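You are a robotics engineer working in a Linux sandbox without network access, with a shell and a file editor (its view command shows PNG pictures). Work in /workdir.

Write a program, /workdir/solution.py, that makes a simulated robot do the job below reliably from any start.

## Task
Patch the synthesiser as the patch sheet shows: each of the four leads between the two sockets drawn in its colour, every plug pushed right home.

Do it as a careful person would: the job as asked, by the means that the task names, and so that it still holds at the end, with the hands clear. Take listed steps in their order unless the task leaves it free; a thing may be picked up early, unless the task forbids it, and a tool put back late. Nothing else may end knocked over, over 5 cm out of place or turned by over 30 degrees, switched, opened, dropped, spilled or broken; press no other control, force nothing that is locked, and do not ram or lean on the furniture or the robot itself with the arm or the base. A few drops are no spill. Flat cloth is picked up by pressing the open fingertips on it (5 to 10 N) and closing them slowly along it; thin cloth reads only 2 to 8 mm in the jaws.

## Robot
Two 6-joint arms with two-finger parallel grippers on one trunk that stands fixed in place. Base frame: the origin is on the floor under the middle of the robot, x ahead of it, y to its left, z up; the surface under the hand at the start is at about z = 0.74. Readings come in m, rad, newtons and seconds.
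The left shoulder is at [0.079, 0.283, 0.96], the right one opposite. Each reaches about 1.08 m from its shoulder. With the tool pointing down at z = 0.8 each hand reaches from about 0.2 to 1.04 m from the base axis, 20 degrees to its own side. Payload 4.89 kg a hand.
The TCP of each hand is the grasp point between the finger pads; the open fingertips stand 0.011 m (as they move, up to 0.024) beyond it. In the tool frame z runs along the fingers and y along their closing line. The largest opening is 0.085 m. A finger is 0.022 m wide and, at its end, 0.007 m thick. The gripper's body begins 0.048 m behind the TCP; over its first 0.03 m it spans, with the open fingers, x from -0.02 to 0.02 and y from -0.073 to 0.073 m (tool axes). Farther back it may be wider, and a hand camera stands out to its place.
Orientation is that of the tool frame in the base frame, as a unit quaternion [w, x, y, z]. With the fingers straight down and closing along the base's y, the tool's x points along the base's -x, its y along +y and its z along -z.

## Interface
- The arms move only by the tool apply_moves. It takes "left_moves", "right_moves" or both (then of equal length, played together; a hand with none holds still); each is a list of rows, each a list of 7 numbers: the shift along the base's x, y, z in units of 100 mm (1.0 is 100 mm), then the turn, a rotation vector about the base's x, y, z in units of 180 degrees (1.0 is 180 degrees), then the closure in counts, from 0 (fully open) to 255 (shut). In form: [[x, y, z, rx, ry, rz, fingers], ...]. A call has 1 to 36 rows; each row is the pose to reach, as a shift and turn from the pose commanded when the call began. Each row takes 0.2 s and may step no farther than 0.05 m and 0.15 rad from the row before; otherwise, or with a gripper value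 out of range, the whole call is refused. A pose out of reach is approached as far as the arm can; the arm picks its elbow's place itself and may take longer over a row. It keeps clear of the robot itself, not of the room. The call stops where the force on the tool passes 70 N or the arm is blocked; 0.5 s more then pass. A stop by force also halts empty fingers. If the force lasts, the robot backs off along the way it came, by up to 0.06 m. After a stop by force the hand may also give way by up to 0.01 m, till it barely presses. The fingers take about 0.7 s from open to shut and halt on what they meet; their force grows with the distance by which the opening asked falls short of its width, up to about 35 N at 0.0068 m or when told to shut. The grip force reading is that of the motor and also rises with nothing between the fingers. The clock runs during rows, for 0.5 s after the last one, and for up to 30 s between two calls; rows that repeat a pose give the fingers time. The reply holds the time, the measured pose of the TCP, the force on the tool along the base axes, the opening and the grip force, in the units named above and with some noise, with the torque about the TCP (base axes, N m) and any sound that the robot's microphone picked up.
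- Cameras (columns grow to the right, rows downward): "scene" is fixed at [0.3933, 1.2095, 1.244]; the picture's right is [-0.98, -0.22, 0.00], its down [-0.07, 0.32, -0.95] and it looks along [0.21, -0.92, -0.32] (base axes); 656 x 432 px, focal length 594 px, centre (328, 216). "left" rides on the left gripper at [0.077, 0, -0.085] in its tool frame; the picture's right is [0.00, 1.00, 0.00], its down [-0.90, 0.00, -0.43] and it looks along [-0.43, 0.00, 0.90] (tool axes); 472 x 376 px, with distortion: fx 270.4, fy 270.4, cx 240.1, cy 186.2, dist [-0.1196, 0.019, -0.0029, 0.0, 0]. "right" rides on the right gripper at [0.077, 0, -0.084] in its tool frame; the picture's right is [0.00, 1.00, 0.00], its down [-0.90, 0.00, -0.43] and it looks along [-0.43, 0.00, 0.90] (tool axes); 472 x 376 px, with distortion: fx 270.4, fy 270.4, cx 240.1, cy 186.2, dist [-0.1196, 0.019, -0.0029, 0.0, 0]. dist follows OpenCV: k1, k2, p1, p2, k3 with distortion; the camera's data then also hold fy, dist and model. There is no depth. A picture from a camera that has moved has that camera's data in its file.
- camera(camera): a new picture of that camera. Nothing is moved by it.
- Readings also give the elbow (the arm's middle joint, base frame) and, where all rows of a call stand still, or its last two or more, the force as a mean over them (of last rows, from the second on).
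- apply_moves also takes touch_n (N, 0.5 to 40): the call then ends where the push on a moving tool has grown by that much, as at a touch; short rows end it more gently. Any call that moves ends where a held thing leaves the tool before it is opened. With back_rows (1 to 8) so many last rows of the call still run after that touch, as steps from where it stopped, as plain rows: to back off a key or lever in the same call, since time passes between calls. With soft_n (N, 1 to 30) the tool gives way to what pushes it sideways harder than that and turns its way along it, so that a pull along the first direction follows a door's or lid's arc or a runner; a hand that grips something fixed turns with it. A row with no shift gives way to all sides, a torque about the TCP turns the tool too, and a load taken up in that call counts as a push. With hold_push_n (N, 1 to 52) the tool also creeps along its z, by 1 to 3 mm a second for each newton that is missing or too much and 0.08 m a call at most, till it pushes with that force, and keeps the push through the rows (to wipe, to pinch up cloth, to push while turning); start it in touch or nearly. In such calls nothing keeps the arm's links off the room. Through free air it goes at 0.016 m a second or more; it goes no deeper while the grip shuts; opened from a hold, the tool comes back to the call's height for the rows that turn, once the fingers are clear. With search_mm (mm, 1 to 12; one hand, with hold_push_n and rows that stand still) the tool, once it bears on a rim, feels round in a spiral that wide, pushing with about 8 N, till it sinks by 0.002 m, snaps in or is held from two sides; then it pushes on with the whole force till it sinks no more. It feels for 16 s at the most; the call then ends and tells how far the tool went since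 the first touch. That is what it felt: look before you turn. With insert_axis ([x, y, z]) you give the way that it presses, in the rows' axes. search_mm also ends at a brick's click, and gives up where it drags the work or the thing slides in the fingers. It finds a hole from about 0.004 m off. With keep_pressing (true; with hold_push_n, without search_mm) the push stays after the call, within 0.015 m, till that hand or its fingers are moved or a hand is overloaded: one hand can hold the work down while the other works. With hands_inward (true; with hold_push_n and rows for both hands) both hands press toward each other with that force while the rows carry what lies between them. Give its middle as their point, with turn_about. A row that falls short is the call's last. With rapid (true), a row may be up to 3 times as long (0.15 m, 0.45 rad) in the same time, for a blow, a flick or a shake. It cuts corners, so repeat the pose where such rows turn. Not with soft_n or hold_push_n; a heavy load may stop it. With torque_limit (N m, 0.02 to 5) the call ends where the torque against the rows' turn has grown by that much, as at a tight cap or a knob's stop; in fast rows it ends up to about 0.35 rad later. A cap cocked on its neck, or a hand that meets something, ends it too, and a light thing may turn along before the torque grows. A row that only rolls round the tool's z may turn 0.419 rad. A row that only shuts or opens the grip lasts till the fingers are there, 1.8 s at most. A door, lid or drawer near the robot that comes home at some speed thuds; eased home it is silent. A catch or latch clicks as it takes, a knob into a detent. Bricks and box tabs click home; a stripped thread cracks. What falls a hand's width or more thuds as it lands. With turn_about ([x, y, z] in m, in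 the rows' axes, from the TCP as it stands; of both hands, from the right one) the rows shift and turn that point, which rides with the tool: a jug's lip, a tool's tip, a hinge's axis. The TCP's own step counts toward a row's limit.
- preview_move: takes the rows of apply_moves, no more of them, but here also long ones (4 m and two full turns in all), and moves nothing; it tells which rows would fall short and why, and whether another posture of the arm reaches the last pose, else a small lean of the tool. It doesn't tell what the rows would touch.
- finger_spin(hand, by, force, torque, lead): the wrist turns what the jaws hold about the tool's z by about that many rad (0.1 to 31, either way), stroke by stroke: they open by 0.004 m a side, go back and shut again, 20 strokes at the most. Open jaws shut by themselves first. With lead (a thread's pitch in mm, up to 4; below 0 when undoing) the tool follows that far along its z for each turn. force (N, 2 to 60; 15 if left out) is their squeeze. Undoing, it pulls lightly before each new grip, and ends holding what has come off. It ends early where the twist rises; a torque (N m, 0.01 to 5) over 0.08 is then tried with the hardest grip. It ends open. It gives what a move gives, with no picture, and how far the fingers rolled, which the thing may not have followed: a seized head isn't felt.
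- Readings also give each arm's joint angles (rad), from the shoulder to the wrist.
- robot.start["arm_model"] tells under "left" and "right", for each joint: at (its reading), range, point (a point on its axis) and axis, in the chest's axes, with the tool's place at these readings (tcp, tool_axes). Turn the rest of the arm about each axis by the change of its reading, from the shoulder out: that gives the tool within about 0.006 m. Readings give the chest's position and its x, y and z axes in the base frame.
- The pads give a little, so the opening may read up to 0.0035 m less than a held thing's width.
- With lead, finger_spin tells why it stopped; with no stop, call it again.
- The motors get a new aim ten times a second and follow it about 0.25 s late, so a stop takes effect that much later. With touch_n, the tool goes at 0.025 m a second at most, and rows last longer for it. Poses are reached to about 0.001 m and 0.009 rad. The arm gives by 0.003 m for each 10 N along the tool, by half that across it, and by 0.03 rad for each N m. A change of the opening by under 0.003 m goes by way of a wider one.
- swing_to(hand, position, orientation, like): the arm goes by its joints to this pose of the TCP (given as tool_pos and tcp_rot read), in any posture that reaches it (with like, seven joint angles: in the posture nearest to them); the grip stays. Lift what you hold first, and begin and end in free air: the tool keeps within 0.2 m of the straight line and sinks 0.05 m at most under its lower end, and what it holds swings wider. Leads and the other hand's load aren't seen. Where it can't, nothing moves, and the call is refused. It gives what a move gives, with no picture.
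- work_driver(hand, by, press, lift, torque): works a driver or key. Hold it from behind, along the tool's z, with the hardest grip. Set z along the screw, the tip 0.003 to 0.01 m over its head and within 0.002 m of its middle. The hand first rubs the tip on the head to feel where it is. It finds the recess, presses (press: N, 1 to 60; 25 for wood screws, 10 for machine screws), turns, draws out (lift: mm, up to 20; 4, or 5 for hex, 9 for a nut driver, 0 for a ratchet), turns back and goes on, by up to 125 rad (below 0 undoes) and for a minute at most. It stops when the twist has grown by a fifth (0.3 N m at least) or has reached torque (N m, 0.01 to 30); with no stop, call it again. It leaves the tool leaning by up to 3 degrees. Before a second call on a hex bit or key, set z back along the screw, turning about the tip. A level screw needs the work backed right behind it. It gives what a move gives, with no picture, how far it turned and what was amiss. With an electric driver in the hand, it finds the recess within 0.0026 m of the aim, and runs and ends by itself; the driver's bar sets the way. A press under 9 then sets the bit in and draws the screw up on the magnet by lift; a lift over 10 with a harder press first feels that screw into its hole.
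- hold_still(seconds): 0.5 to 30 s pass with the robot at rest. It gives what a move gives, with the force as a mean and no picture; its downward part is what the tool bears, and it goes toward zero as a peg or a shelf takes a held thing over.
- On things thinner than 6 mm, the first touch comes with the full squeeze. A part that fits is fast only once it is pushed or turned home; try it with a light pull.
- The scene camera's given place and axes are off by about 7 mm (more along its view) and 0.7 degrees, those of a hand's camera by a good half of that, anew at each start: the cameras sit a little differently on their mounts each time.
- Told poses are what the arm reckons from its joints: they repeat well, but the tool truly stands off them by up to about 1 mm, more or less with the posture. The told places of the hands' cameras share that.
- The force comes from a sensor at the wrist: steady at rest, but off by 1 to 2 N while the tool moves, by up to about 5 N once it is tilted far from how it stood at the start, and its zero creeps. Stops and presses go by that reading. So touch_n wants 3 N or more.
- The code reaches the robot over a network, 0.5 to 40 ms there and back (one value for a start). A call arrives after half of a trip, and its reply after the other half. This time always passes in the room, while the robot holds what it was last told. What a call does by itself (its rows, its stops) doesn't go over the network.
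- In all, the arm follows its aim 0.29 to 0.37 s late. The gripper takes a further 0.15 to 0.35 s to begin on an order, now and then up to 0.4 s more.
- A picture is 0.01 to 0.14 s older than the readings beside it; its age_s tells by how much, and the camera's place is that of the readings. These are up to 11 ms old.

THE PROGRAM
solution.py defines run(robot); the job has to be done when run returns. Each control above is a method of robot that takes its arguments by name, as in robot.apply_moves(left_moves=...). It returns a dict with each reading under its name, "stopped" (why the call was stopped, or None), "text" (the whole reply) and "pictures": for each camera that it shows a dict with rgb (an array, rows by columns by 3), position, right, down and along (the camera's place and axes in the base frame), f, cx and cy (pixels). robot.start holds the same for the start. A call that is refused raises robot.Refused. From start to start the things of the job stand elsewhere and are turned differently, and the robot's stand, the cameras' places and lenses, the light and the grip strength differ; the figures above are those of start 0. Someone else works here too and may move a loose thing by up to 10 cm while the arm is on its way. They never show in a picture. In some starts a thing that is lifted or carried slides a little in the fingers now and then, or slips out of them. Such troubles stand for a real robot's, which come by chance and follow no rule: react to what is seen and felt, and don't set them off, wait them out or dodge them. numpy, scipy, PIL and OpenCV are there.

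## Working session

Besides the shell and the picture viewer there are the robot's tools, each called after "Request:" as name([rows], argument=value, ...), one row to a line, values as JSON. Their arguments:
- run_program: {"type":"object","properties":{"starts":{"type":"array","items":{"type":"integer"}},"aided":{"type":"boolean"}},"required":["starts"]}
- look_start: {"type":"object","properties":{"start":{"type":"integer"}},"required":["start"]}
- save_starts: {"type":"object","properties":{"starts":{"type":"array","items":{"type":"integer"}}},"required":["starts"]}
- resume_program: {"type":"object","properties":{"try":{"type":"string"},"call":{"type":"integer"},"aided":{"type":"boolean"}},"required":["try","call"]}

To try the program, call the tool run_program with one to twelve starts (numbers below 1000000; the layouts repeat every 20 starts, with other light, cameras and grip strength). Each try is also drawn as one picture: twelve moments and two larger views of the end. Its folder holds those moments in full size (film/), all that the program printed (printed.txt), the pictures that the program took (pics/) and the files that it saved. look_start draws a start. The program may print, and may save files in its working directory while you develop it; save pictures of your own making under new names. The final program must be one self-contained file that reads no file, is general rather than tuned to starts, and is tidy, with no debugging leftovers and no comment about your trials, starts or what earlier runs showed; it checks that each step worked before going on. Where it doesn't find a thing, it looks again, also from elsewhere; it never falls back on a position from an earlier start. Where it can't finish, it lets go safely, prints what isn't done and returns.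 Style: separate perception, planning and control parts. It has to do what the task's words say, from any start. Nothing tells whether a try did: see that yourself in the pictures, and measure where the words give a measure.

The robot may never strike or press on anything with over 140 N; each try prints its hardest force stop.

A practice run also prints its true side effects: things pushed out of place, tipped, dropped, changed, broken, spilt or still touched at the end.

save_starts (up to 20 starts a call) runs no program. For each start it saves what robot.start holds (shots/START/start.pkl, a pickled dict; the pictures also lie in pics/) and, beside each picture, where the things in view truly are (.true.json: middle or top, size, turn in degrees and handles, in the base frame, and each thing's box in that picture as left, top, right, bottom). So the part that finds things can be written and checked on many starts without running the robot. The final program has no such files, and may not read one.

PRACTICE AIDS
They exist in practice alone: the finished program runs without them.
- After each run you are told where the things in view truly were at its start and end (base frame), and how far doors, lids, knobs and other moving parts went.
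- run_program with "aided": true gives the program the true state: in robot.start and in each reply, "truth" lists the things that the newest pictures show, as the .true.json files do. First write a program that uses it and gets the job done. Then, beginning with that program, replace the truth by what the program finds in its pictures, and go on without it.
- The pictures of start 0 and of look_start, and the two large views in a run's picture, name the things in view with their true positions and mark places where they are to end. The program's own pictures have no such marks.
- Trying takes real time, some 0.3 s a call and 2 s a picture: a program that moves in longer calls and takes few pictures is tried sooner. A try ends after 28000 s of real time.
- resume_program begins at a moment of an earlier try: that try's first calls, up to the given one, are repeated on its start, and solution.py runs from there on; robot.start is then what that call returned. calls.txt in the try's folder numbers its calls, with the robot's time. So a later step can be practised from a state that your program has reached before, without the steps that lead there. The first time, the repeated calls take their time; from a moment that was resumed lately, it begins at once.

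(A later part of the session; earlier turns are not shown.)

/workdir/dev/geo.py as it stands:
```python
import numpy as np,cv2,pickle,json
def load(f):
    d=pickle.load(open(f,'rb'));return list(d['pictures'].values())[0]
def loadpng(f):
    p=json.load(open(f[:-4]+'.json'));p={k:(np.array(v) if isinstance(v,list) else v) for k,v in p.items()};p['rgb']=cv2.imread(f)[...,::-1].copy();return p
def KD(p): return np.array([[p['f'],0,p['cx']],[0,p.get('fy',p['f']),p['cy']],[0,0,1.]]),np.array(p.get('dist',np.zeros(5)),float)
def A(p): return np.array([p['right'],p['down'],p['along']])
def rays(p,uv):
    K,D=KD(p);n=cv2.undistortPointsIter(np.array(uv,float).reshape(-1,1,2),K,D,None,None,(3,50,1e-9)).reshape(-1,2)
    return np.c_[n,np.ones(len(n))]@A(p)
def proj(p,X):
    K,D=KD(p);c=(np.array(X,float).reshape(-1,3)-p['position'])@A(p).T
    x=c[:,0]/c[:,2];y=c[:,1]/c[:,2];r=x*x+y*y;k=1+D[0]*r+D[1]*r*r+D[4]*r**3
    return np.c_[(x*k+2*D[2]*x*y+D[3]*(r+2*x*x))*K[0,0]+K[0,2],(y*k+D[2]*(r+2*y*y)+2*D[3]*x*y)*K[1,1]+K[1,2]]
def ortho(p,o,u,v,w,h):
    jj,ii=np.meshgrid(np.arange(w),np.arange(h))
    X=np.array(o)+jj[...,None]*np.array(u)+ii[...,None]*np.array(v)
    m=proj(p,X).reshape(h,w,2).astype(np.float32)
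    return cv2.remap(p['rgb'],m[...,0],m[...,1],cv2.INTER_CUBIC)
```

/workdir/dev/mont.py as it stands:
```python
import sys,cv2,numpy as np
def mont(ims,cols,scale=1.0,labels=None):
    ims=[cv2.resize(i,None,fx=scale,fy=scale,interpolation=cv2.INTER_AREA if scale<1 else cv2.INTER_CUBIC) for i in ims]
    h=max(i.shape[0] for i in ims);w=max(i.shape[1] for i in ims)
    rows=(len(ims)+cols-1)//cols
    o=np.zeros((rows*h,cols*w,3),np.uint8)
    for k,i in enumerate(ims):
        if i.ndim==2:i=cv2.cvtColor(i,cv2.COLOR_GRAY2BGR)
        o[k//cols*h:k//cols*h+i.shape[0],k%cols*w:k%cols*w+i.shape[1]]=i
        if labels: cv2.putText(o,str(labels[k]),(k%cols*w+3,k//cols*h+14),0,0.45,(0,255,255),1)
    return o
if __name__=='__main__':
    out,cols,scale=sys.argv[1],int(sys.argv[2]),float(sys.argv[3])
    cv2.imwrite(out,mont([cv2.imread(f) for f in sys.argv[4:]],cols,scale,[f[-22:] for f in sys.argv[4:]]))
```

Request:
run_program(starts=[1,2,6,12], aided=true)

```text
start 1: the program ran to its end; ended at 442 s after 332 calls; force stops 0; side effects: none; picture: runs/006_start1/film.png
truly, at the start (base frame, m): blue patch lead middle [0.51, 0.253, 0.743]; blue jack plug middle [0.617, 0.261, 0.747], turned 80.0 degrees; blue jack plug middle [0.607, 0.208, 0.747], turned 80.0 degrees; yellow patch lead middle [0.497, 0.074, 0.745]; yellow jack plug middle [0.592, 0.124, 0.747], turned 104.0 degrees; yellow jack plug middle [0.604, 0.072, 0.747], turned 103.0 degrees; green patch lead middle [0.537, 0.032, 0.743]; green jack plug middle [0.642, 0.009, 0.747], turned 63.0 degrees; green jack plug middle [0.617, -0.039, 0.747], turned 63.0 degrees; red patch lead middle [0.533, -0.195, 0.743]; red jack plug middle [0.626, -0.141, 0.747], turned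 106.0 degrees; red jack plug middle [0.64, -0.193, 0.747], turned 106.0 degrees; synthesiser rate knob middle [0.777, 0.191, 0.822], turned to 135.0 degrees (shut 0.0, open 270.0); synthesiser tune knob middle [0.777, 0.134, 0.822], turned to 135.0 degrees (shut 0.0, open 270.0); synthesiser shape knob middle [0.777, 0.077, 0.822], turned to 135.0 degrees (shut 0.0, open 270.0); synthesiser gain knob middle [0.777, -0.132, 0.822], turned to 135.0 degrees (shut 0.0, open 270.0)
truly, at the end (base frame, m): blue patch lead middle [0.6, -0.075, 0.76]; blue jack plug middle [0.7, -0.037, 0.774], turned 89.0 degrees; blue jack plug middle [0.704, -0.113, 0.774], turned 90.0 degrees; yellow patch lead middle [0.612, 0.096, 0.76]; yellow jack plug middle [0.704, 0.191, 0.774], turned 90.0 degrees; yellow jack plug middle [0.704, 0.001, 0.774], turned 90.0 degrees; green patch lead middle [0.602, -0.113, 0.759]; green jack plug middle [0.704, -0.075, 0.774], turned 90.0 degrees; green jack plug middle [0.704, -0.151, 0.774], turned 90.0 degrees; red patch lead middle [0.677, 0.024, 0.78]; red jack plug middle [0.704, 0.115, 0.774], turned 91.0 degrees; red jack plug middle [0.704, 0.039, 0.774], turned 91.0 degrees; synthesiser cutoff knob middle [0.777, 0.028, 0.822], turned to 135.0 degrees (shut 0.0, open 270.0); synthesiser peak knob middle [0.777, -0.026, 0.822], turned to 135.0 degrees (shut 0.0, open 270.0); synthesiser shape knob middle [0.777, 0.077, 0.822], turned to 135.0 degrees (shut 0.0, open 270.0); patch synthesiser middle [0.768, 0.02, 0.778], turned -90.0 degrees
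truly, parts that move: synthesiser rate knob turns from 0 (shut) to 270 (open) degrees: 135 at the start, 135 to 135 on the way, 135 at the end; synthesiser tune knob turns from 0 (shut) to 270 (open) degrees: 135 at the start, 135 to 135 on the way, 135 at the end; synthesiser shape knob turns from 0 (shut) to 270 (open) degrees: 135 at the start, 135 to 135 on the way, 135 at the end; synthesiser gain knob turns from 0 (shut) to 270 (open) degrees: 135 at the start, 135 to 135 on the way, 135 at the end; synthesiser cutoff knob turns from 0 (shut) to 270 (open) degrees: 135 at the start, 135 to 135 on the way, 135 at the end; synthesiser peak knob turns from 0 (shut) to 270 (open) degrees: 135 at the start, 135 to 135 on the way, 135 at the end; synthesiser decay knob turns from 0 (shut) to 270 (open) degrees: 135 at the start, 135 to 135 on the way, 135 at the end
T [0.25, 0.23, 0.12] w 0.0139 26.8 
l relax 413.0 [0.6927, -0.1133, 0.7921] [-0.2  0.1 -0.3] F [-3.5, 0.0, -0.6] T [0.09, 0.1, 0.03] w 0.0139 27.8 
l open 414.2 [0.6935, -0.113, 0.7921] [ 0.6  0.4 -0.3] F [-0.5, -0.8, -0.1] T [0.12, -0.08, 0.0] w 0.0252 0.1 
l up 415.6 [0.6932, -0.1136, 0.8521] [ 0.3 -0.2 -0.3] F [-0.7, -0.4, -0.7] T [0.06, -0.13, 0.0] w 0.0252 0.1 
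l over 417.6 [0.5754, 0.0206, 1.0574] [ 1.3  0.6 -0.2] F [-0.2, 0.1, -0.5] T [-0.01, -0.04, 0.01] w 0.0853 0.1 
MOVE blue 1 6 [ 0.148 -0.001] 161.0 90 [0.562, 0.019, 0.747]
l above 420.2 [0.5585, 0.0073, 0.8053] [ 0.4 -0.4 -0.2] F [0.2, -1.3, -0.3] T [0.19, 0.01, 0.02] w 0.0279 0.1 
      88 above blue jack plug [0.562, 0.019, 0.747] 161.0 90 tool [-12.2   0.3  58.3]
      88 above blue jack plug [0.704, -0.113, 0.774] 90.0 90 tool [  66.5 -176.8   30.8]
l down 422.5 [0.5588, 0.0075, 0.7658] [ 0.7 -0.2  0.3] F [-0.3, -0.6, 0.2] T [0.08, -0.05, 0.0] w 0.0279 0.1 
l shut 423.9 [0.5588, 0.0075, 0.7657] [ 0.7 -0.2  0.2] F [-0.1, -0.3, 0.2] T [0.02, -0.03, 0.0] w 0.0136 27.0 
      89 shut blue jack plug [0.563, 0.018, 0.747] 161.0 90 tool [-11.3  -0.6  18.7]
      89 shut blue jack plug [0.704, -0.113, 0.774] 90.0 90 tool [  66.8 -176.5   -8.7]
l lift 425.2 [0.5585, 0.0075, 0.8105] [ 0.4 -0.2  0. ] F [-0.3, -0.7, -0.8] T [0.09, -0.05, 0.0] w 0.0136 26.9 
l carry 427.8 [0.6546, -0.0371, 0.8119] [ 0.6 -0.1 -0.1] F [-1.4, 1.2, -0.8] T [0.0, -0.14, 0.03] w 0.0136 26.4 
l lower 429.8 [0.6545, -0.0368, 0.7927] [0.5 0.2 0.2] F [-0.6, -0.1, 0.5] T [0.12, -0.06, 0.03] w 0.0136 27.0 
      90 held blue jack plug [0.666, -0.037, 0.774] 90.0 90 tool [-11.5  -0.2  18.7]
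      90 held blue jack plug [0.704, -0.113, 0.774] 90.0 90 tool [-49.5 -76.2  18.6]
l enter 432.4 [0.6738, -0.0371, 0.7926] [-0.2 -0.1  0.1] F [-5.7, -0.2, 0.8] T [0.14, -0.11, 0.0] w 0.0136 27.0 
l push 435.2 [0.6892, -0.0371, 0.7926] [-5.8 -0.1  0.1] F [-21.2, 3.1, 5.5] T [0.17, 0.13, 0.12] w 0.0136 26.4 
l relax 436.0 [0.689, -0.0369, 0.7923] [-0.2  0.2 -0.3] F [-3.9, -0.4, 1.2] T [0.13, 0.02, 0.01] w 0.0136 26.9 
l open 437.3 [0.6894, -0.0375, 0.7922] [ 0.2 -0.4 -0.4] F [-2.3, -2.2, 0.6] T [0.0, -0.09, 0.01] w 0.0248 0.0 
l up 438.7 [0.6898, -0.0373, 0.8526] [ 0.6 -0.2  0. ] F [0.0, -1.0, -0.9] T [0.15, 0.0, -0.01] w 0.0245 0.0 
l over 440.7 [0.5744, 0.0202, 1.0576] [0.3 0.2 0. ] F [0.5, 0.1, -0.4] T [0.0, 0.05, -0.01] w 0.0853 0.0 
l end 442.3 [0.6792, 0.0202, 0.9145] [-0.2  0.2 -0.1] F [-0.2, -0.6, 0.7] T [0.1, -0.04, 0.01] w 0.0853 0.1

start 2: the program ran to its end; ended at 469 s after 336 calls; force stops 0; side effects: none; picture: runs/006_start2/film.png
truly, at the start (base frame, m): blue patch lead middle [0.552, 0.068, 0.743]; blue jack plug middle [0.641, 0.127, 0.747], turned 110.0 degrees; blue jack plug middle [0.66, 0.076, 0.747], turned 108.0 degrees; yellow patch lead middle [0.55, 0.041, 0.746]; yellow jack plug middle [0.649, 0.015, 0.747], turned 62.0 degrees; yellow jack plug middle [0.641, -0.017, 0.747], turned 70.0 degrees; green patch lead middle [0.569, -0.125, 0.743]; green jack plug middle [0.676, -0.117, 0.747], turned 80.0 degrees; green jack plug middle [0.666, -0.17, 0.747], turned 80.0 degrees; red patch lead middle [0.559, -0.244, 0.743]; red jack plug middle [0.665, -0.226, 0.747], turned 85.0 degrees; red jack plug middle [0.661, -0.279, 0.747], turned 85.0 degrees; synthesiser gain knob middle [0.823, -0.264,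 0.822], turned to 135.0 degrees (shut 0.0, open 270.0); synthesiser decay knob middle [0.823, -0.207, 0.822], turned to 135.0 degrees (shut 0.0, open 270.0); synthesiser peak knob middle [0.823, -0.158, 0.822], turned to 135.0 degrees (shut 0.0, open 270.0); synthesiser rate knob middle [0.822, 0.059, 0.822], turned to 135.0 degrees (shut 0.0, open 270.0)
truly, at the end (base frame, m): blue patch lead middle [0.648, -0.209, 0.76]; blue jack plug middle [0.75, -0.169, 0.774], turned 90.0 degrees; blue jack plug middle [0.75, -0.245, 0.774], turned 90.0 degrees; yellow patch lead middle [0.658, -0.036, 0.76]; yellow jack plug middle [0.75, 0.059, 0.774], turned 90.0 degrees; yellow jack plug middle [0.75, -0.131, 0.774], turned 90.0 degrees; green patch lead middle [0.648, -0.245, 0.759]; green jack plug middle [0.75, -0.207, 0.774], turned 90.0 degrees; green jack plug middle [0.75, -0.283, 0.774], turned 90.0 degrees; red patch lead middle [0.647, -0.055, 0.761]; red jack plug middle [0.75, -0.017, 0.774], turned 90.0 degrees; red jack plug middle [0.75, -0.093, 0.774], turned 90.0 degrees; synthesiser cutoff knob middle [0.823, -0.105, 0.822], turned to 135.0 degrees (shut 0.0, open 270.0); synthesiser peak knob middle [0.823, -0.158, 0.822], turned to 135.0 degrees (shut 0.0, open 270.0); synthesiser shape knob middle [0.823, -0.055, 0.822], turned to 135.0 degrees (shut 0.0, open 270.0); patch synthesiser middle [0.813, -0.112, 0.778], turned -90.0 degrees
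truly, parts that move: synthesiser gain knob turns from 0 (shut) to 270 (open) degrees: 135 at the start, 135 to 135 on the way, 135 at the end; synthesiser decay knob turns from 0 (shut) to 270 (open) degrees: 135 at the start, 135 to 135 on the way, 135 at the end; synthesiser peak knob turns from 0 (shut) to 270 (open) degrees: 135 at the start, 135 to 135 on the way, 135 at the end; synthesiser rate knob turns from 0 (shut) to 270 (open) degrees: 135 at the start, 135 to 135 on the way, 135 at the end; synthesiser tune knob turns from 0 (shut) to 270 (open) degrees: 135 at the start, 135 to 135 on the way, 135 at the end; synthesiser shape knob turns from 0 (shut) to 270 (open) degrees: 135 at the start, 135 to 135 on the way, 135 at the end; synthesiser cutoff knob turns from 0 (shut) to 270 (open) degrees: 135 at the start, 135 to 135 on the way, 135 at the end
w 0.0252 0.0 
r over 439.6 [0.6191, -0.1128, 1.0573] [ 0.  -0.8 -0.3] F [1.5, -1.5, 0.9] T [0.2, 0.16, -0.07] w 0.0851 0.0 
MOVE blue 1 6 [ 0.151 -0.003] 159.0 90 [0.604, -0.115, 0.747]
r above 442.3 [0.6, -0.127, 0.8057] [ 0.3 -0.8  0.2] F [0.4, -1.6, 1.3] T [0.23, 0.06, -0.01] w 0.0281 0.2 
      88 above blue jack plug [0.604, -0.115, 0.747] 159.0 90 tool [-12.5   0.4  58.7]
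      88 above blue jack plug [0.75, -0.245, 0.774] 90.0 90 tool [  56.4 -182.5   31. ]
r down 444.6 [0.6007, -0.1265, 0.7658] [ 1.  -0.3  0.3] F [0.5, -0.9, 2.2] T [0.14, 0.07, 0.0] w 0.0281 0.1 
r shut 445.9 [0.6008, -0.1265, 0.7658] [ 1.1 -0.3  0.3] F [0.2, -1.4, 2.0] T [0.18, 0.0, 0.0] w 0.0137 26.8 
      89 shut blue jack plug [0.604, -0.115, 0.747] 159.0 90 tool [-11.9   1.1  18.8]
      89 shut blue jack plug [0.75, -0.245, 0.774] 90.0 90 tool [  56.8 -181.8   -8.6]
r lift 447.2 [0.6002, -0.1267, 0.811] [ 0.5 -0.5  0.5] F [0.5, -1.7, 0.1] T [0.25, 0.05, -0.02] w 0.0137 26.2 
r carry 449.8 [0.6996, -0.1695, 0.812] [ 0.6 -0.5  0. ] F [-0.5, -0.5, 0.2] T [0.08, -0.08, 0.0] w 0.0137 26.5 
r lower 451.9 [0.6997, -0.1694, 0.7924] [ 0.7 -0.4 -0.1] F [0.8, -1.8, 1.6] T [0.25, 0.1, -0.01] w 0.0137 27.1 
      90 held blue jack plug [0.711, -0.169, 0.773] 90.0 90 tool [-11.3   0.4  19.4]
      90 held blue jack plug [0.75, -0.245, 0.774] 90.0 90 tool [-50.3 -75.6  18.5]
r enter 454.6 [0.7192, -0.1694, 0.7927] [ 0.2 -0.4  0.2] F [-2.1, -2.4, 1.7] T [0.17, -0.03, -0.05] w 0.0137 27.5 
r push 457.4 [0.7375, -0.1693, 0.7933] [-2.5 -0.3  0.8] F [-9.3, -3.1, 2.6] T [0.21, 0.03, -0.04] w 0.0137 27.0  heard: snap
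r push 458.9 [0.7388, -0.1693, 0.7932] [-2.7 -0.3  0.7] F [-12.0, -2.5, 3.3] T [0.18, 0.02, -0.05] w 0.0137 27.1 
r push 460.4 [0.7388, -0.1693, 0.7932] [-4.2 -0.3  0.7] F [-16.6, -3.1, 5.9] T [0.2, -0.06, -0.06] w 0.0137 26.6 
r push 461.8 [0.7389, -0.1692, 0.7932] [-5.6 -0.2  0.7] F [-20.3, -3.8, 4.2] T [0.14, 0.03, -0.06] w 0.0137 26.7 
r relax 462.7 [0.7388, -0.1693, 0.793] [-0.1 -0.1 -0.2] F [-3.5, -1.6, 0.7] T [0.26, -0.01, -0.01] w 0.0137 27.2 
r open 463.9 [0.7398, -0.1697, 0.7928] [ 0.9 -0.5 -0.4] F [-0.1, -0.8, 1.0] T [0.11, -0.04, -0.01] w 0.0244 0.1 
r up 465.2 [0.7393, -0.1697, 0.8536] [ 0.4 -0.5  0.4] F [0.0, -0.9, 0.9] T [0.14, 0.02, -0.02] w 0.0244 0.2 
r over 467.3 [0.6191, -0.1123, 1.0575] [ 0.  -0.3 -0.1] F [0.2, -1.0, 0.1] T [0.14, 0.01, -0.05] w 0.0847 0.0 
r end 469.0 [0.7252, -0.1123, 0.915] [ 0.8 -0.3  0.4] F [0.4, -1.2, 1.7] T [0.18, 0.04, 0.0] w 0.0847 0.0

start 6: the program ran to its end; ended at 529 s after 392 calls; force stops 0; side effects: none; picture: runs/006_start6/film.png
truly, at the start (base frame, m): blue patch lead middle [0.602, 0.134, 0.743]; blue jack plug middle [0.709, 0.128, 0.747], turned 73.0 degrees; blue jack plug middle [0.693, 0.077, 0.747], turned 73.0 degrees; yellow patch lead middle [0.632, -0.033, 0.743]; yellow jack plug middle [0.733, 0.005, 0.747], turned 96.0 degrees; yellow jack plug middle [0.739, -0.049, 0.747], turned 96.0 degrees; green patch lead middle [0.614, -0.2, 0.745]; green jack plug middle [0.693, -0.129, 0.747], turned 117.0 degrees; green jack plug middle [0.719, -0.177, 0.747], turned 117.0 degrees; red patch lead middle [0.61, -0.245, 0.744]; red jack plug middle [0.717, -0.237, 0.747], turned 79.0 degrees; red jack plug middle [0.708, -0.291, 0.747], turned 79.0 degrees; synthesiser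 gain knob middle [0.874, -0.213, 0.822], turned to 135.0 degrees (shut 0.0, open 270.0); synthesiser decay knob middle [0.875, -0.156, 0.822], turned to 135.0 degrees (shut 0.0, open 270.0); synthesiser rate knob middle [0.881, 0.11, 0.822], turned to 135.0 degrees (shut 0.0, open 270.0); synthesiser peak knob middle [0.876, -0.107, 0.822], turned to 135.0 degrees (shut 0.0, open 270.0)
truly, at the end (base frame, m): blue patch lead middle [0.7, -0.153, 0.761]; blue jack plug middle [0.803, -0.117, 0.774], turned 89.0 degrees; blue jack plug middle [0.802, -0.193, 0.774], turned 89.0 degrees; yellow patch lead middle [0.716, 0.016, 0.756]; yellow jack plug middle [0.809, 0.111, 0.774], turned 89.0 degrees; yellow jack plug middle [0.804, -0.079, 0.774], turned 88.0 degrees; green patch lead middle [0.7, -0.183, 0.759]; green jack plug middle [0.802, -0.155, 0.774], turned 88.0 degrees; green jack plug middle [0.801, -0.231, 0.774], turned 88.0 degrees; red patch lead middle [0.74, -0.09, 0.765]; red jack plug middle [0.716, -0.043, 0.753], turned 109.0 degrees; red jack plug middle [0.697, -0.024, 0.751], turned 86.0 degrees; synthesiser cutoff knob middle [0.878, -0.054, 0.822], turned to 135.0 degrees (shut 0.0, open 270.0); synthesiser peak knob middle [0.876, -0.107, 0.822], turned to 135.0 degrees (shut 0.0, open 270.0); synthesiser shape knob middle [0.879, -0.004, 0.822], turned to 135.0 degrees (shut 0.0, open 270.0); patch synthesiser middle [0.868, -0.061, 0.778], turned -91.0 degrees
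truly, parts that move: synthesiser gain knob turns from 0 (shut) to 270 (open) degrees: 135 at the start, 135 to 135 on the way, 135 at the end; synthesiser decay knob turns from 0 (shut) to 270 (open) degrees: 135 at the start, 135 to 135 on the way, 135 at the end; synthesiser rate knob turns from 0 (shut) to 270 (open) degrees: 135 at the start, 135 to 135 on the way, 135 at the end; synthesiser peak knob turns from 0 (shut) to 270 (open) degrees: 135 at the start, 135 to 135 on the way, 135 at the end; synthesiser tune knob turns from 0 (shut) to 270 (open) degrees: 135 at the start, 135 to 135 on the way, 135 at the end; synthesiser shape knob turns from 0 (shut) to 270 (open) degrees: 135 at the start, 135 to 135 on the way, 135 at the end; synthesiser cutoff knob turns from 0 (shut) to 270 (open) degrees: 135 at the start, 135 to 135 on the way, 135 at the end
[0.6738, -0.0573, 1.0567] [-0.3 -0.3 -0.9] F [-0.1, 0.2, -0.2] T [-0.06, -0.03, 0.02] w 0.0851 0.1 
MOVE blue 1 6 [ 0.15  -0.006] 159.0 90 [0.66, -0.063, 0.747]
r above 503.3 [0.6547, -0.0742, 0.8049] [-1.   0.  -0.6] F [-0.3, -0.3, 0.5] T [0.03, -0.01, 0.02] w 0.0289 0.1 
      104 above blue jack plug [0.66, -0.063, 0.747] 159.0 90 tool [-12.6  -0.9  57.9]
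      104 above blue jack plug [0.802, -0.193, 0.774] 89.0 90 tool [  58.7 -179.8   31.5]
r down 505.6 [0.6551, -0.0742, 0.7652] [-0.6  0.  -0.3] F [-1.2, -0.6, 0.8] T [0.08, -0.16, 0.02] w 0.0289 0.0 
r shut 506.8 [0.655, -0.0741, 0.7653] [-0.7  0.1 -0.2] F [-1.2, -0.9, 0.8] T [0.12, -0.16, 0.02] w 0.0137 25.2 
      105 shut blue jack plug [0.659, -0.063, 0.747] 159.0 90 tool [-11.7   0.2  18.3]
      105 shut blue jack plug [0.802, -0.193, 0.774] 89.0 90 tool [  59.  -179.6   -9. ]
r lift 508.1 [0.6548, -0.0745, 0.8104] [-0.9 -0.3 -0.1] F [-0.8, -0.8, 0.5] T [0.1, -0.1, 0.0] w 0.0137 24.9 
r carry 510.7 [0.7528, -0.1156, 0.8114] [-0.2  0.4 -0.6] F [-0.8, -1.0, 0.3] T [0.12, -0.09, 0.01] w 0.0141 25.2 
r lower 512.7 [0.7527, -0.1159, 0.7927] [-0.3  0.1  0.2] F [0.2, -0.4, 1.6] T [0.1, 0.03, 0.02] w 0.0137 25.0 
      106 held blue jack plug [0.764, -0.116, 0.774] 90.0 90 tool [-11.3   0.1  18.7]
      106 held blue jack plug [0.802, -0.193, 0.774] 89.0 90 tool [-50.2 -76.4  19.2]
r enter 515.3 [0.7719, -0.1163, 0.7925] [-1.1  0.1  0. ] F [-3.0, -1.5, 0.6] T [0.05, -0.05, -0.01] w 0.0137 25.1 
r push 517.9 [0.7906, -0.1165, 0.7926] [-3.4  0.2  0.1] F [-9.9, -2.3, 2.6] T [0.02, 0.02, -0.07] w 0.0137 24.5  heard: snap
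r push 519.3 [0.7919, -0.1163, 0.7926] [-3.6  0.4  0.1] F [-10.9, -1.9, 2.0] T [-0.04, 0.01, -0.07] w 0.0137 24.1 
r push 520.8 [0.792, -0.1162, 0.7927] [-5.   0.6  0.2] F [-17.3, -2.7, 3.1] T [-0.02, 0.0, -0.11] w 0.0137 25.2 
r push 522.2 [0.7921, -0.1162, 0.7926] [-6.4  0.6  0.1] F [-20.2, -2.8, 3.4] T [-0.05, 0.08, -0.13] w 0.0137 25.2 
r relax 523.0 [0.7919, -0.1163, 0.7923] [-0.2 -0.1 -0.3] F [-1.5, -1.2, -0.8] T [0.02, -0.03, -0.04] w 0.0137 24.8 
r open 524.2 [0.7919, -0.1163, 0.7923] [-0.2 -0.1 -0.3] F [-0.5, -0.7, 0.2] T [0.08, -0.05, 0.0] w 0.0244 0.0 
r up 525.6 [0.7917, -0.1164, 0.8518] [-0.4 -0.2 -0.8] F [-0.8, -1.0, 0.4] T [0.12, -0.08, -0.01] w 0.0244 0.1 
r over 527.6 [0.6736, -0.0572, 1.0571] [-0.5 -0.2 -0.5] F [-1.2, 0.0, 0.0] T [-0.04, -0.15, 0.0] w 0.0851 0.1 
r end 529.3 [0.7789, -0.0599, 0.9152] [-0.5  0.1  0.6] F [-0.8, -0.9, 0.6] T [0.11, -0.1, 0.01] w 0.0851 0.0

start 12: the program ran to its end; ended at 447 s after 330 calls; force stops 0; side effects: none; picture: runs/006_start12/film.png
truly, at the start (base frame, m): blue patch lead middle [0.624, 0.299, 0.743]; blue jack plug middle [0.731, 0.308, 0.747], turned 80.0 degrees; blue jack plug middle [0.722, 0.254, 0.747], turned 80.0 degrees; yellow patch lead middle [0.632, 0.097, 0.743]; yellow jack plug middle [0.713, 0.168, 0.747], turned 117.0 degrees; yellow jack plug middle [0.737, 0.12, 0.747], turned 117.0 degrees; green patch lead middle [0.631, -0.046, 0.743]; green jack plug middle [0.718, 0.016, 0.747], turned 111.0 degrees; green jack plug middle [0.738, -0.034, 0.747], turned 113.0 degrees; red patch lead middle [0.568, -0.138, 0.743]; red jack plug middle [0.646, -0.062, 0.747], turned 122.0 degrees; red jack plug middle [0.674, -0.117, 0.747], turned 115.0 degrees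; synthesiser gain knob middle [0.877, -0.066, 0.822], turned to 135.0 degrees (shut 0.0, open 270.0); synthesiser decay knob middle [0.879, -0.009, 0.822], turned to 135.0 degrees (shut 0.0, open 270.0); synthesiser rate knob middle [0.889, 0.257, 0.822], turned to 135.0 degrees (shut 0.0, open 270.0); synthesiser tune knob middle [0.887, 0.2, 0.822], turned to 135.0 degrees (shut 0.0, open 270.0)
truly, at the end (base frame, m): blue patch lead middle [0.702, -0.003, 0.761]; blue jack plug middle [0.804, 0.032, 0.774], turned 87.0 degrees; blue jack plug middle [0.805, -0.044, 0.774], turned 88.0 degrees; yellow patch lead middle [0.72, 0.168, 0.76]; yellow jack plug middle [0.816, 0.259, 0.774], turned 88.0 degrees; yellow jack plug middle [0.809, 0.07, 0.774], turned 88.0 degrees; green patch lead middle [0.703, -0.04, 0.76]; green jack plug middle [0.806, -0.006, 0.774], turned 88.0 degrees; green jack plug middle [0.804, -0.082, 0.774], turned 88.0 degrees; red patch lead middle [0.783, 0.094, 0.78]; red jack plug middle [0.813, 0.183, 0.774], turned 89.0 degrees; red jack plug middle [0.811, 0.107, 0.774], turned 89.0 degrees; synthesiser cutoff knob middle [0.883, 0.094, 0.822], turned to 135.0 degrees (shut 0.0, open 270.0); synthesiser peak knob middle [0.881, 0.04, 0.822], turned to 135.0 degrees (shut 0.0, open 270.0); synthesiser shape knob middle [0.885, 0.143, 0.822], turned to 135.0 degrees (shut 0.0, open 270.0); patch synthesiser middle [0.873, 0.086, 0.778], turned -92.0 degrees
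truly, parts that move: synthesiser gain knob turns from 0 (shut) to 270 (open) degrees: 135 at the start, 135 to 135 on the way, 135 at the end; synthesiser decay knob turns from 0 (shut) to 270 (open) degrees: 135 at the start, 135 to 135 on the way, 135 at the end; synthesiser rate knob turns from 0 (shut) to 270 (open) degrees: 135 at the start, 135 to 135 on the way, 135 at the end; synthesiser tune knob turns from 0 (shut) to 270 (open) degrees: 135 at the start, 135 to 135 on the way, 135 at the end; synthesiser cutoff knob turns from 0 (shut) to 270 (open) degrees: 135 at the start, 135 to 135 on the way, 135 at the end; synthesiser peak knob turns from 0 (shut) to 270 (open) degrees: 135 at the start, 135 to 135 on the way, 135 at the end; synthesiser shape knob turns from 0 (shut) to 270 (open) degrees: 135 at the start, 135 to 135 on the way, 135 at the end
6.5, 1.2] T [0.06, 0.21, 0.11] w 0.0135 35.8 
l relax 417.9 [0.7935, -0.044, 0.7914] [-0.2  0.1 -0.2] F [-2.8, 3.0, -1.1] T [-0.02, 0.05, 0.05] w 0.0135 36.0 
l open 419.1 [0.7936, -0.044, 0.7914] [-0.1  0.1 -0.2] F [-0.1, 0.7, -0.4] T [-0.13, -0.01, 0.0] w 0.0251 0.1 
l up 420.3 [0.7937, -0.0447, 0.8509] [ 0.  -0.6 -0.7] F [0.3, 0.2, -0.9] T [-0.04, 0.04, -0.01] w 0.0251 0.0 
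l over 422.4 [0.6793, 0.0931, 1.0574] [ 0.1 -0.9 -0.2] F [0.8, -1.5, -0.4] T [0.18, 0.11, -0.06] w 0.0853 0.1 
MOVE blue 1 6 [ 0.15  -0.001] 160.0 90 [0.665, 0.092, 0.747]
l above 425.0 [0.6613, 0.0802, 0.8055] [ 0.4 -0.5  0. ] F [0.3, 0.5, 0.5] T [-0.07, 0.04, 0.0] w 0.0289 0.0 
      88 above blue jack plug [0.665, 0.092, 0.747] 160.0 90 tool [-12.3   0.7  58.5]
      88 above blue jack plug [0.805, -0.044, 0.774] 88.0 90 tool [  67.  -177.7   31.6]
l down 427.3 [0.661, 0.08, 0.7654] [ 0.1 -0.7 -0.1] F [0.1, 0.3, 0.0] T [-0.06, 0.02, 0.0] w 0.0289 0.0 
l shut 428.7 [0.661, 0.08, 0.7653] [ 0.1 -0.7 -0.2] F [0.6, 0.1, -0.4] T [-0.02, 0.09, 0.0] w 0.0135 36.1 
      89 shut blue jack plug [0.666, 0.092, 0.747] 160.0 90 tool [-13.   -0.5  18.3]
      89 shut blue jack plug [0.805, -0.044, 0.774] 88.0 90 tool [  66.1 -178.2   -8.6]
l lift 430.0 [0.6608, 0.0803, 0.8104] [-0.1 -0.4 -0.1] F [0.4, 0.7, -0.9] T [-0.1, 0.06, -0.02] w 0.0135 35.8 
l carry 432.6 [0.7568, 0.0329, 0.8115] [-0.3 -0.1 -0.5] F [-0.2, 2.3, -0.7] T [-0.14, 0.09, 0.01] w 0.0135 35.8 
l lower 434.6 [0.7569, 0.0322, 0.7922] [-0.2 -0.8 -0.3] F [0.1, 1.0, -0.1] T [-0.04, 0.07, 0.02] w 0.0135 36.0 
      90 held blue jack plug [0.77, 0.032, 0.774] 88.0 90 tool [-13.1   0.3  18.2]
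      90 held blue jack plug [0.805, -0.044, 0.774] 88.0 90 tool [-50.6 -74.4  18.6]
l enter 437.3 [0.7758, 0.0323, 0.7923] [-1.3 -0.  -0.2] F [-4.8, 2.6, 0.3] T [-0.04, 0.05, 0.06] w 0.0135 35.9 
l push 439.9 [0.7911, 0.0318, 0.793] [-7.   0.2  0.5] F [-22.2, 6.8, 6.0] T [0.08, 0.15, 0.14] w 0.0135 35.4 
l relax 440.8 [0.7907, 0.0321, 0.7926] [-0.4  0.3 -0.4] F [-1.5, 2.4, -0.5] T [-0.03, 0.04, 0.0] w 0.0135 35.8 
l open 442.0 [0.7911, 0.0309, 0.7925] [ 0.  -0.9 -0.5] F [0.5, -0.5, 0.5] T [-0.14, 0.04, -0.02] w 0.0251 0.1 
l up 443.2 [0.7909, 0.0314, 0.8525] [-0.2 -0.4 -0.5] F [-0.2, 0.2, -1.1] T [-0.04, -0.03, -0.01] w 0.0257 0.0 
l over 445.4 [0.6786, 0.0935, 1.058] [-0.6 -0.5  0.4] F [0.7, -1.1, -0.3] T [0.14, 0.13, -0.05] w 0.0853 0.0 
l end 447.0 [0.784, 0.0876, 0.9141] [-0.4 -0.4 -0.5] F [0.2, 0.1, -0.3] T [-0.04, 0.02, -0.01] w 0.0853 0.0
```

```bash
cd /workdir; for s in 1 6; do echo == $s; grep -E "MOVE|LOST|MISS|NONE" runs/006_start$s/printed.txt | cut -c1-62; done; echo; grep -h -o "heard.*" runs/006*/printed.txt | sort | uniq -c; grep -hE "[0-9] [a-z]{3,} [a-z]" runs/006*/printed.txt | grep -v -E "jack|MOVE" | cut -c1-250 | head; for s in 1 2 6 12; do echo == $s; grep -E " (shut|held) .*jack" runs/006_start$s/printed.txt | awk -F'tool' '{split($1,a," "); gsub(/[\[\]]/,"",$2); split($2,b," "); if (b[2]<5 && b[2]>-5) printf "%s%s(%s,%s,%s) ", a[1],substr(a[2],1,1),b[1],b[3],a[10]}'; echo; done
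```

```text
== 1
MOVE red -1 (0.215, -0.22) [ 0.07  -0.213] 106.0 90 [0.64, -0.
MOVE red 1 (0.215, -0.16) [ 0.166 -0.18 ] 81.0 90 [0.544, -0.1
MOVE green -1 9 [ 0.093 -0.059] 63.0 90 [0.617, -0.039, 0.747]
MOVE green 1 7 [ 0.056 -0.017] 132.0 90 [0.654, 0.003, 0.747]
MOVE blue 1 (0.2, 0.25) [0.093 0.241] 80.0 90 [0.617, 0.261, 0
MOVE blue -1 (0.2, 0.19) [0.151 0.201] 95.0 90 [0.559, 0.221, 
MOVE yellow 1 0 [0.118 0.103] 105.0 90 [0.592, 0.123, 0.747]
MOVE yellow -1 5 [0.091 0.045] 45.0 90 [0.619, 0.065, 0.747]
MOVE red 1 (0.215, -0.02) [ 0.203 -0.159] 89.0 90 [0.507, -0.1
MOVE red -1 (0.215, -0.07) [ 0.225 -0.178] 47.0 90 [0.485, -0.
MOVE red 1 (0.2, 0.08) [ 0.202 -0.02 ] 97.0 90 [0.508, 0.0, 0.
MOVE red -1 (0.2, 0.02) [ 0.201 -0.066] 55.0 90 [0.509, -0.046
MOVE red 1 2 [0.186 0.08 ] 100.0 90 [0.524, 0.1, 0.747]
MOVE red -1 4 [ 0.137 -0.024] 26.0 90 [0.573, -0.004, 0.747]
MOVE blue -1 (0.215, 0.05) [0.188 0.19 ] 92.0 90 [0.522, 0.21,
MOVE blue 1 (0.215, 0.1) [0.218 0.204] 130.0 90 [0.492, 0.224,
MOVE blue -1 (0.215, -0.08) [0.201 0.049] 83.0 90 [0.509, 0.06
MOVE blue 1 (0.19, -0.02) [0.216 0.073] 130.0 90 [0.494, 0.093
MOVE blue -1 8 [ 0.202 -0.081] 81.0 90 [0.508, -0.061, 0.747]
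MOVE blue 1 6 [ 0.148 -0.001] 161.0 90 [0.562, 0.019, 0.747]
== 6
MOVE red -1 (0.215, -0.22) [ 0.098 -0.233] 79.0 90 [0.708, -0.
MOVE red 1 (0.215, -0.16) [ 0.142 -0.189] 73.0 90 [0.665, -0.2
MOVE green -1 9 [ 0.145 -0.124] 108.0 90 [0.663, -0.181, 0.747
MOVE green 1 7 [ 0.142 -0.033] 155.0 90 [0.667, -0.09, 0.747]
MOVE blue 1 (0.2, 0.25) [0.104 0.186] 73.0 90 [0.709, 0.128, 0
MOVE blue -1 (0.2, 0.19) [0.161 0.16 ] 82.0 90 [0.652, 0.103, 
MOVE yellow 1 0 [0.078 0.064] 96.0 90 [0.733, 0.005, 0.747]
MOVE yellow -1 5 [0.071 0.015] 42.0 90 [0.739, -0.044, 0.747]
MOVE red 1 (0.215, -0.02) [ 0.134 -0.195] 22.0 94 [0.673, -0.2
MOVE red -1 (0.215, -0.07) [ 0.189 -0.097] -53.0 90 [0.619, -0
MOVE red 1 (0.2, 0.08) [ 0.199 -0.028] -130.0 86 [0.611, -0.08
MOVE red -1 (0.2, 0.02) [0.206 0.007] 45.0 90 [0.604, -0.049, 
MOVE red 1 2 [0.166 0.042] 43.0 90 [0.645, -0.015, 0.747]
MISS
MOVE red 1 2 [0.109 0.037] 102.0 94 [0.702, -0.021, 0.749]
MISS
MOVE red 1 2 [0.11  0.032] 108.0 96 [0.701, -0.026, 0.75]
MISS
MOVE red -1 4 [0.196 0.007] 52.0 90 [0.614, -0.05, 0.747]
MISS
MOVE red -1 4 [0.087 0.013] 99.0 98 [0.723, -0.045, 0.75]
LOST
MOVE red -1 4 [0.087 0.014] 96.0 97 [0.723, -0.044, 0.75]
LOST
MOVE blue -1 (0.215, 0.05) [0.187 0.189] 91.0 90 [0.626, 0.132
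MOVE blue 1 (0.215, 0.1) [0.22  0.201] 129.0 90 [0.594, 0.145,
MOVE blue -1 (0.215, -0.08) [0.202 0.049] 82.0 90 [0.609, -0.0
MOVE blue 1 (0.19, -0.02) [0.216 0.073] 129.0 90 [0.595, 0.017
MOVE blue -1 8 [ 0.202 -0.081] 80.0 90 [0.607, -0.137, 0.747]
MOVE blue 1 6 [ 0.15  -0.006] 159.0 90 [0.66, -0.063, 0.747]

     28 heard: snap
r down 39.2 [0.6703, -0.1257, 0.7643] [ 7.2 -3.6 -1.2] F [0.0, 0.7, 1.2] T [-0.06, -0.02, 0.0] w 0.0281 0.1 stopped in row 5 (right hand): the force on the tool changed by as much as was asked; the commanded pose now lies on the row's line, as far al
r down 56.2 [0.6111, -0.0744, 0.768] [-2.9 -5.4  2.5] F [-0.3, 0.1, 2.1] T [-0.04, -0.02, 0.01] w 0.0289 0.5 stopped in row 5 (right hand): the force on the tool changed by as much as was asked; the commanded pose now lies on the row's line, as far a
r lower 62.4 [0.5955, -0.0637, 0.7688] [0.9 0.7 2.3] F [0.8, 0.4, 1.7] T [0.01, 0.07, 0.0] w 0.014 35.0 stopped in row 7 (right hand): the force on the tool changed by as much as was asked; the commanded pose now lies on the row's line, as far along 
r down 72.1 [0.7225, -0.0432, 0.7642] [-3.2 -4.3 -1.3] F [0.2, 0.2, 1.5] T [-0.02, 0.0, 0.02] w 0.0281 0.1 stopped in row 5 (right hand): the force on the tool changed by as much as was asked; the commanded pose now lies on the row's line, as far alo
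r down 93.8 [0.7276, 0.0164, 0.7641] [ 3.8 -8.2 -1.4] F [-0.5, 0.1, 1.8] T [-0.03, -0.05, 0.01] w 0.0289 0.0 stopped in row 5 (right hand): the force on the tool changed by as much as was asked; the commanded pose now lies on the row's line, as far a
r down 60.3 [0.6534, -0.2418, 0.7673] [-0.1  0.7  1.8] F [-0.8, -0.4, 2.3] T [0.05, -0.09, -0.01] w 0.0285 0.0 stopped in row 5 (right hand): the force on the tool changed by as much as was asked; the commanded pose now lies on the row's line, as far
r lower 67.0 [0.5929, -0.217, 0.7703] [ 0.7 -0.8  3.8] F [-0.3, -1.3, 3.2] T [0.0, -0.07, 0.0] w 0.0141 24.8 stopped in row 6 (right hand): the force on the tool changed by as much as was asked; the commanded pose now lies on the row's line, as far a
r enter 310.2 [0.767, 0.0376, 0.7901] [-8.7  2.  -2.4] F [-3.9, 0.4, 0.2] T [-0.07, 0.1, -0.07] w 0.0141 24.8 stopped in row 8 (right hand): the force on the tool changed by as much as was asked; the commanded pose now lies on the row's line, as far 
r  314.2 [0.6927, 0.0366, 0.7692] [ 1.  -0.5  2.2] F [-0.5, -1.0, 1.6] T [0.1, -0.04, 0.0] w 0.0141 24.4 stopped in row 1 (right hand): the force on the tool changed by as much as was asked; the commanded pose now lies on the row's line, as far along
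r down 323.1 [0.6905, -0.0234, 0.7686] [0.2 0.1 1.1] F [-0.3, -0.9, 2.2] T [0.06, -0.15, 0.01] w 0.0285 0.3 stopped in row 5 (right hand): the force on the tool changed by as much as was asked; the commanded pose now lies on the row's line, as far al
== 1
13s(-12.2,18.8,90) 14h(-12.8,18.3,90) 17s(-10.9,18.4,90) 18h(-10.9,18.1,90) 21s(-13.,18.4,90) 22h(-12.1,18.9,90) 25s(-12.3,18.9,90) 26h(-12.,18.7,90) 29s(-11.9,18.4,90) 30h(-12.,18.3,90) 33s(-12.1,18.5,90) 34h(-12.1,18.7,90) 37s(-12.8,18.6,90) 38h(-11.9,18.8,90) 41s(-12.4,18.4,90) 42h(-12.1,18.3,90) 45s(-11.8,18.3,90) 46h(-11.9,18.5,90) 49s(-11.5,18.5,90) 50h(-11.7,18.5,90) 53s(-12.2,18.7,90) 54h(-12.,18.2,90) 57s(-12.1,18.2,90) 58h(-12.8,17.8,90) 61s(-11.6,18.3,90) 62h(-11.6,18.7,90) 65s(-11.9,18.3,90) 66h(-11.7,18.5,90) 69s(-11.6,18.,90) 70h(-11.2,18.,90) 73s(-11.9,18.1,90) 74h(-12.6,18.2,90) 77s(-11.2,18.4,90) 78h(-11.1,18.6,90) 81s(-10.9,18.1,90) 82h(-11.3,18.7,90) 85s(-11.5,18.3,90) 86h(-12.,18.6,90) 89s(-11.3,18.7,90) 90h(-11.5,18.7,90) 
== 2
13s(-12.3,18.4,90) 14h(-12.3,18.7,90) 17s(-11.6,18.4,90) 18h(-11.8,19.,90) 21s(-11.8,18.8,90) 22h(-11.9,18.7,90) 25s(-12.5,18.1,90) 26h(-13.2,18.6,90) 29s(-11.8,18.6,90) 30h(-12.6,17.6,91) 33s(-11.7,18.2,90) 34h(-11.7,18.,90) 37s(-12.4,18.6,90) 38h(-13.1,18.8,90) 41s(-12.3,18.4,90) 42h(-12.,18.5,90) 45s(-11.3,18.6,90) 46h(-11.5,17.9,91) 49s(-12.7,18.7,90) 50h(-12.2,19.4,90) 53s(-11.8,18.8,91) 54h(-11.6,18.4,91) 57s(-11.,18.4,90) 58h(-11.4,18.2,90) 61s(-11.8,18.6,90) 62h(-11.4,18.4,90) 65s(-11.9,18.7,90) 66h(-11.6,18.7,90) 69s(-11.6,18.4,90) 70h(-11.6,18.7,90) 73s(-12.,18.6,90) 74h(-11.7,18.7,90) 77s(-11.9,18.7,90) 78h(-11.8,18.,91) 81s(-11.7,18.2,90) 82h(-11.,18.7,90) 85s(-11.4,18.1,90) 86h(-11.1,18.3,90) 89s(-11.9,18.8,90) 90h(-11.3,19.4,90) 
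== 6
13s(-12.2,18.3,90) 14h(-12.4,18.9,90) 17s(-12.3,20.2,90) 18h(-12.1,20.3,90) 21s(-12.9,18.1,91) 22h(-12.,17.8,91) 25s(-10.8,18.2,90) 26h(-10.8,18.3,90) 29s(-11.9,18.1,90) 30h(-11.9,18.3,90) 33s(-12.5,18.5,90) 34h(-11.8,18.4,90) 37s(-12.5,18.1,90) 38h(-12.3,17.,92) 41s(-11.9,18.4,90) 42h(-11.7,18.,90) 45s(-11.1,18.6,94) 46h(-10.7,18.9,93) 49s(-12.4,17.9,90) 50h(-11.6,17.9,90) 53s(-12.8,18.,86) 54h(-12.2,17.8,86) 57s(-12.7,18.2,90) 58h(-12.,17.1,83) 61s(-13.8,17.8,91) 62h(-12.8,18.,90) 65s(-12.2,20.,94) 66h(-12.7,20.4,96) 69s(-11.4,18.8,97) 70h(-12.,19.8,97) 73s(-11.6,18.3,90) 74h(33.6,38.1,97) 74h(-11.5,18.4,90) 77s(-12.1,31.7,91) 78h(30.8,42.7,97) 81s(-11.5,31.4,90) 82h(31.4,42.2,97) 85s(-12.,18.4,90) 86h(-11.9,17.9,90) 89s(-12.4,18.2,90) 90h(-12.2,18.6,90) 93s(-12.3,18.,90) 94h(-11.6,17.9,90) 97s(-12.4,18.7,90) 98h(-11.7,18.2,90) 101s(-12.9,18.,90) 102h(-12.8,17.4,91) 105s(-11.7,18.3,90) 106h(-11.3,18.7,90) 
== 12
13s(-5.8,17.8,90) 14h(-6.6,17.3,89) 17s(-13.6,21.8,90) 18h(-13.5,21.8,90) 21s(-16.2,17.8,90) 22h(-16.6,17.5,90) 25s(-14.8,17.9,91) 26h(-14.4,18.,90) 29s(-11.7,18.4,90) 30h(-12.1,18.6,90) 33s(-12.1,18.3,90) 34h(-11.6,18.6,90) 37s(-12.4,18.6,90) 38h(-12.,18.4,90) 41s(-11.7,18.1,90) 42h(-11.7,18.2,90) 45s(-11.9,18.8,89) 46h(-12.4,19.,89) 49s(-11.4,18.2,90) 50h(-11.,17.8,90) 53s(-12.,18.2,90) 54h(-12.8,17.5,90) 57s(-12.3,17.8,90) 58h(-12.4,17.5,90) 61s(-11.8,18.2,90) 62h(-12.4,18.4,90) 65s(-11.2,17.8,90) 66h(-11.2,18.3,91) 69s(-12.1,18.1,90) 70h(-13.2,18.2,90) 73s(-12.1,17.8,90) 74h(-12.,17.6,91) 77s(-11.7,17.9,90) 78h(-12.1,17.3,90) 81s(-11.7,17.8,90) 82h(-11.7,17.5,90) 85s(-11.5,18.1,90) 86h(-11.8,17.2,90) 89s(-13.,18.3,90) 90h(-13.1,18.2,90) 
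```

```bash
cd /workdir; cat >> dev/geo.py <<'E'
import glob
def loadlog(d):
    L=pickle.load(open(d+'/log.pkl','rb'));fs=sorted(f for f in glob.glob(d+'/pics/*.png') if '/000_' not in f)
    assert len(fs)==len(L),(len(fs),len(L))
    for l,f in zip(L,fs): l['file']=f
    return L
def pic(l):
    p=dict(l['cam']);p['rgb']=cv2.imread(l['file'])[...,::-1].copy();return p
E
ls runs/006_start6/pics | wc -l; cat > tmp/t.py <<'E'
import sys;sys.path.insert(0,'dev')
from geo import *
from mont import mont
L=loadlog('runs/006_start6')
I=[i for i,l in enumerate(L) if l['tag']=='over'][2:18]
cv2.imwrite('tmp/a.png',mont([pic(L[i])['rgb'][::-1,::-1,::-1][100:] for i in I],4,1,I))
E
python3 tmp/t.py
```

```text
224
```

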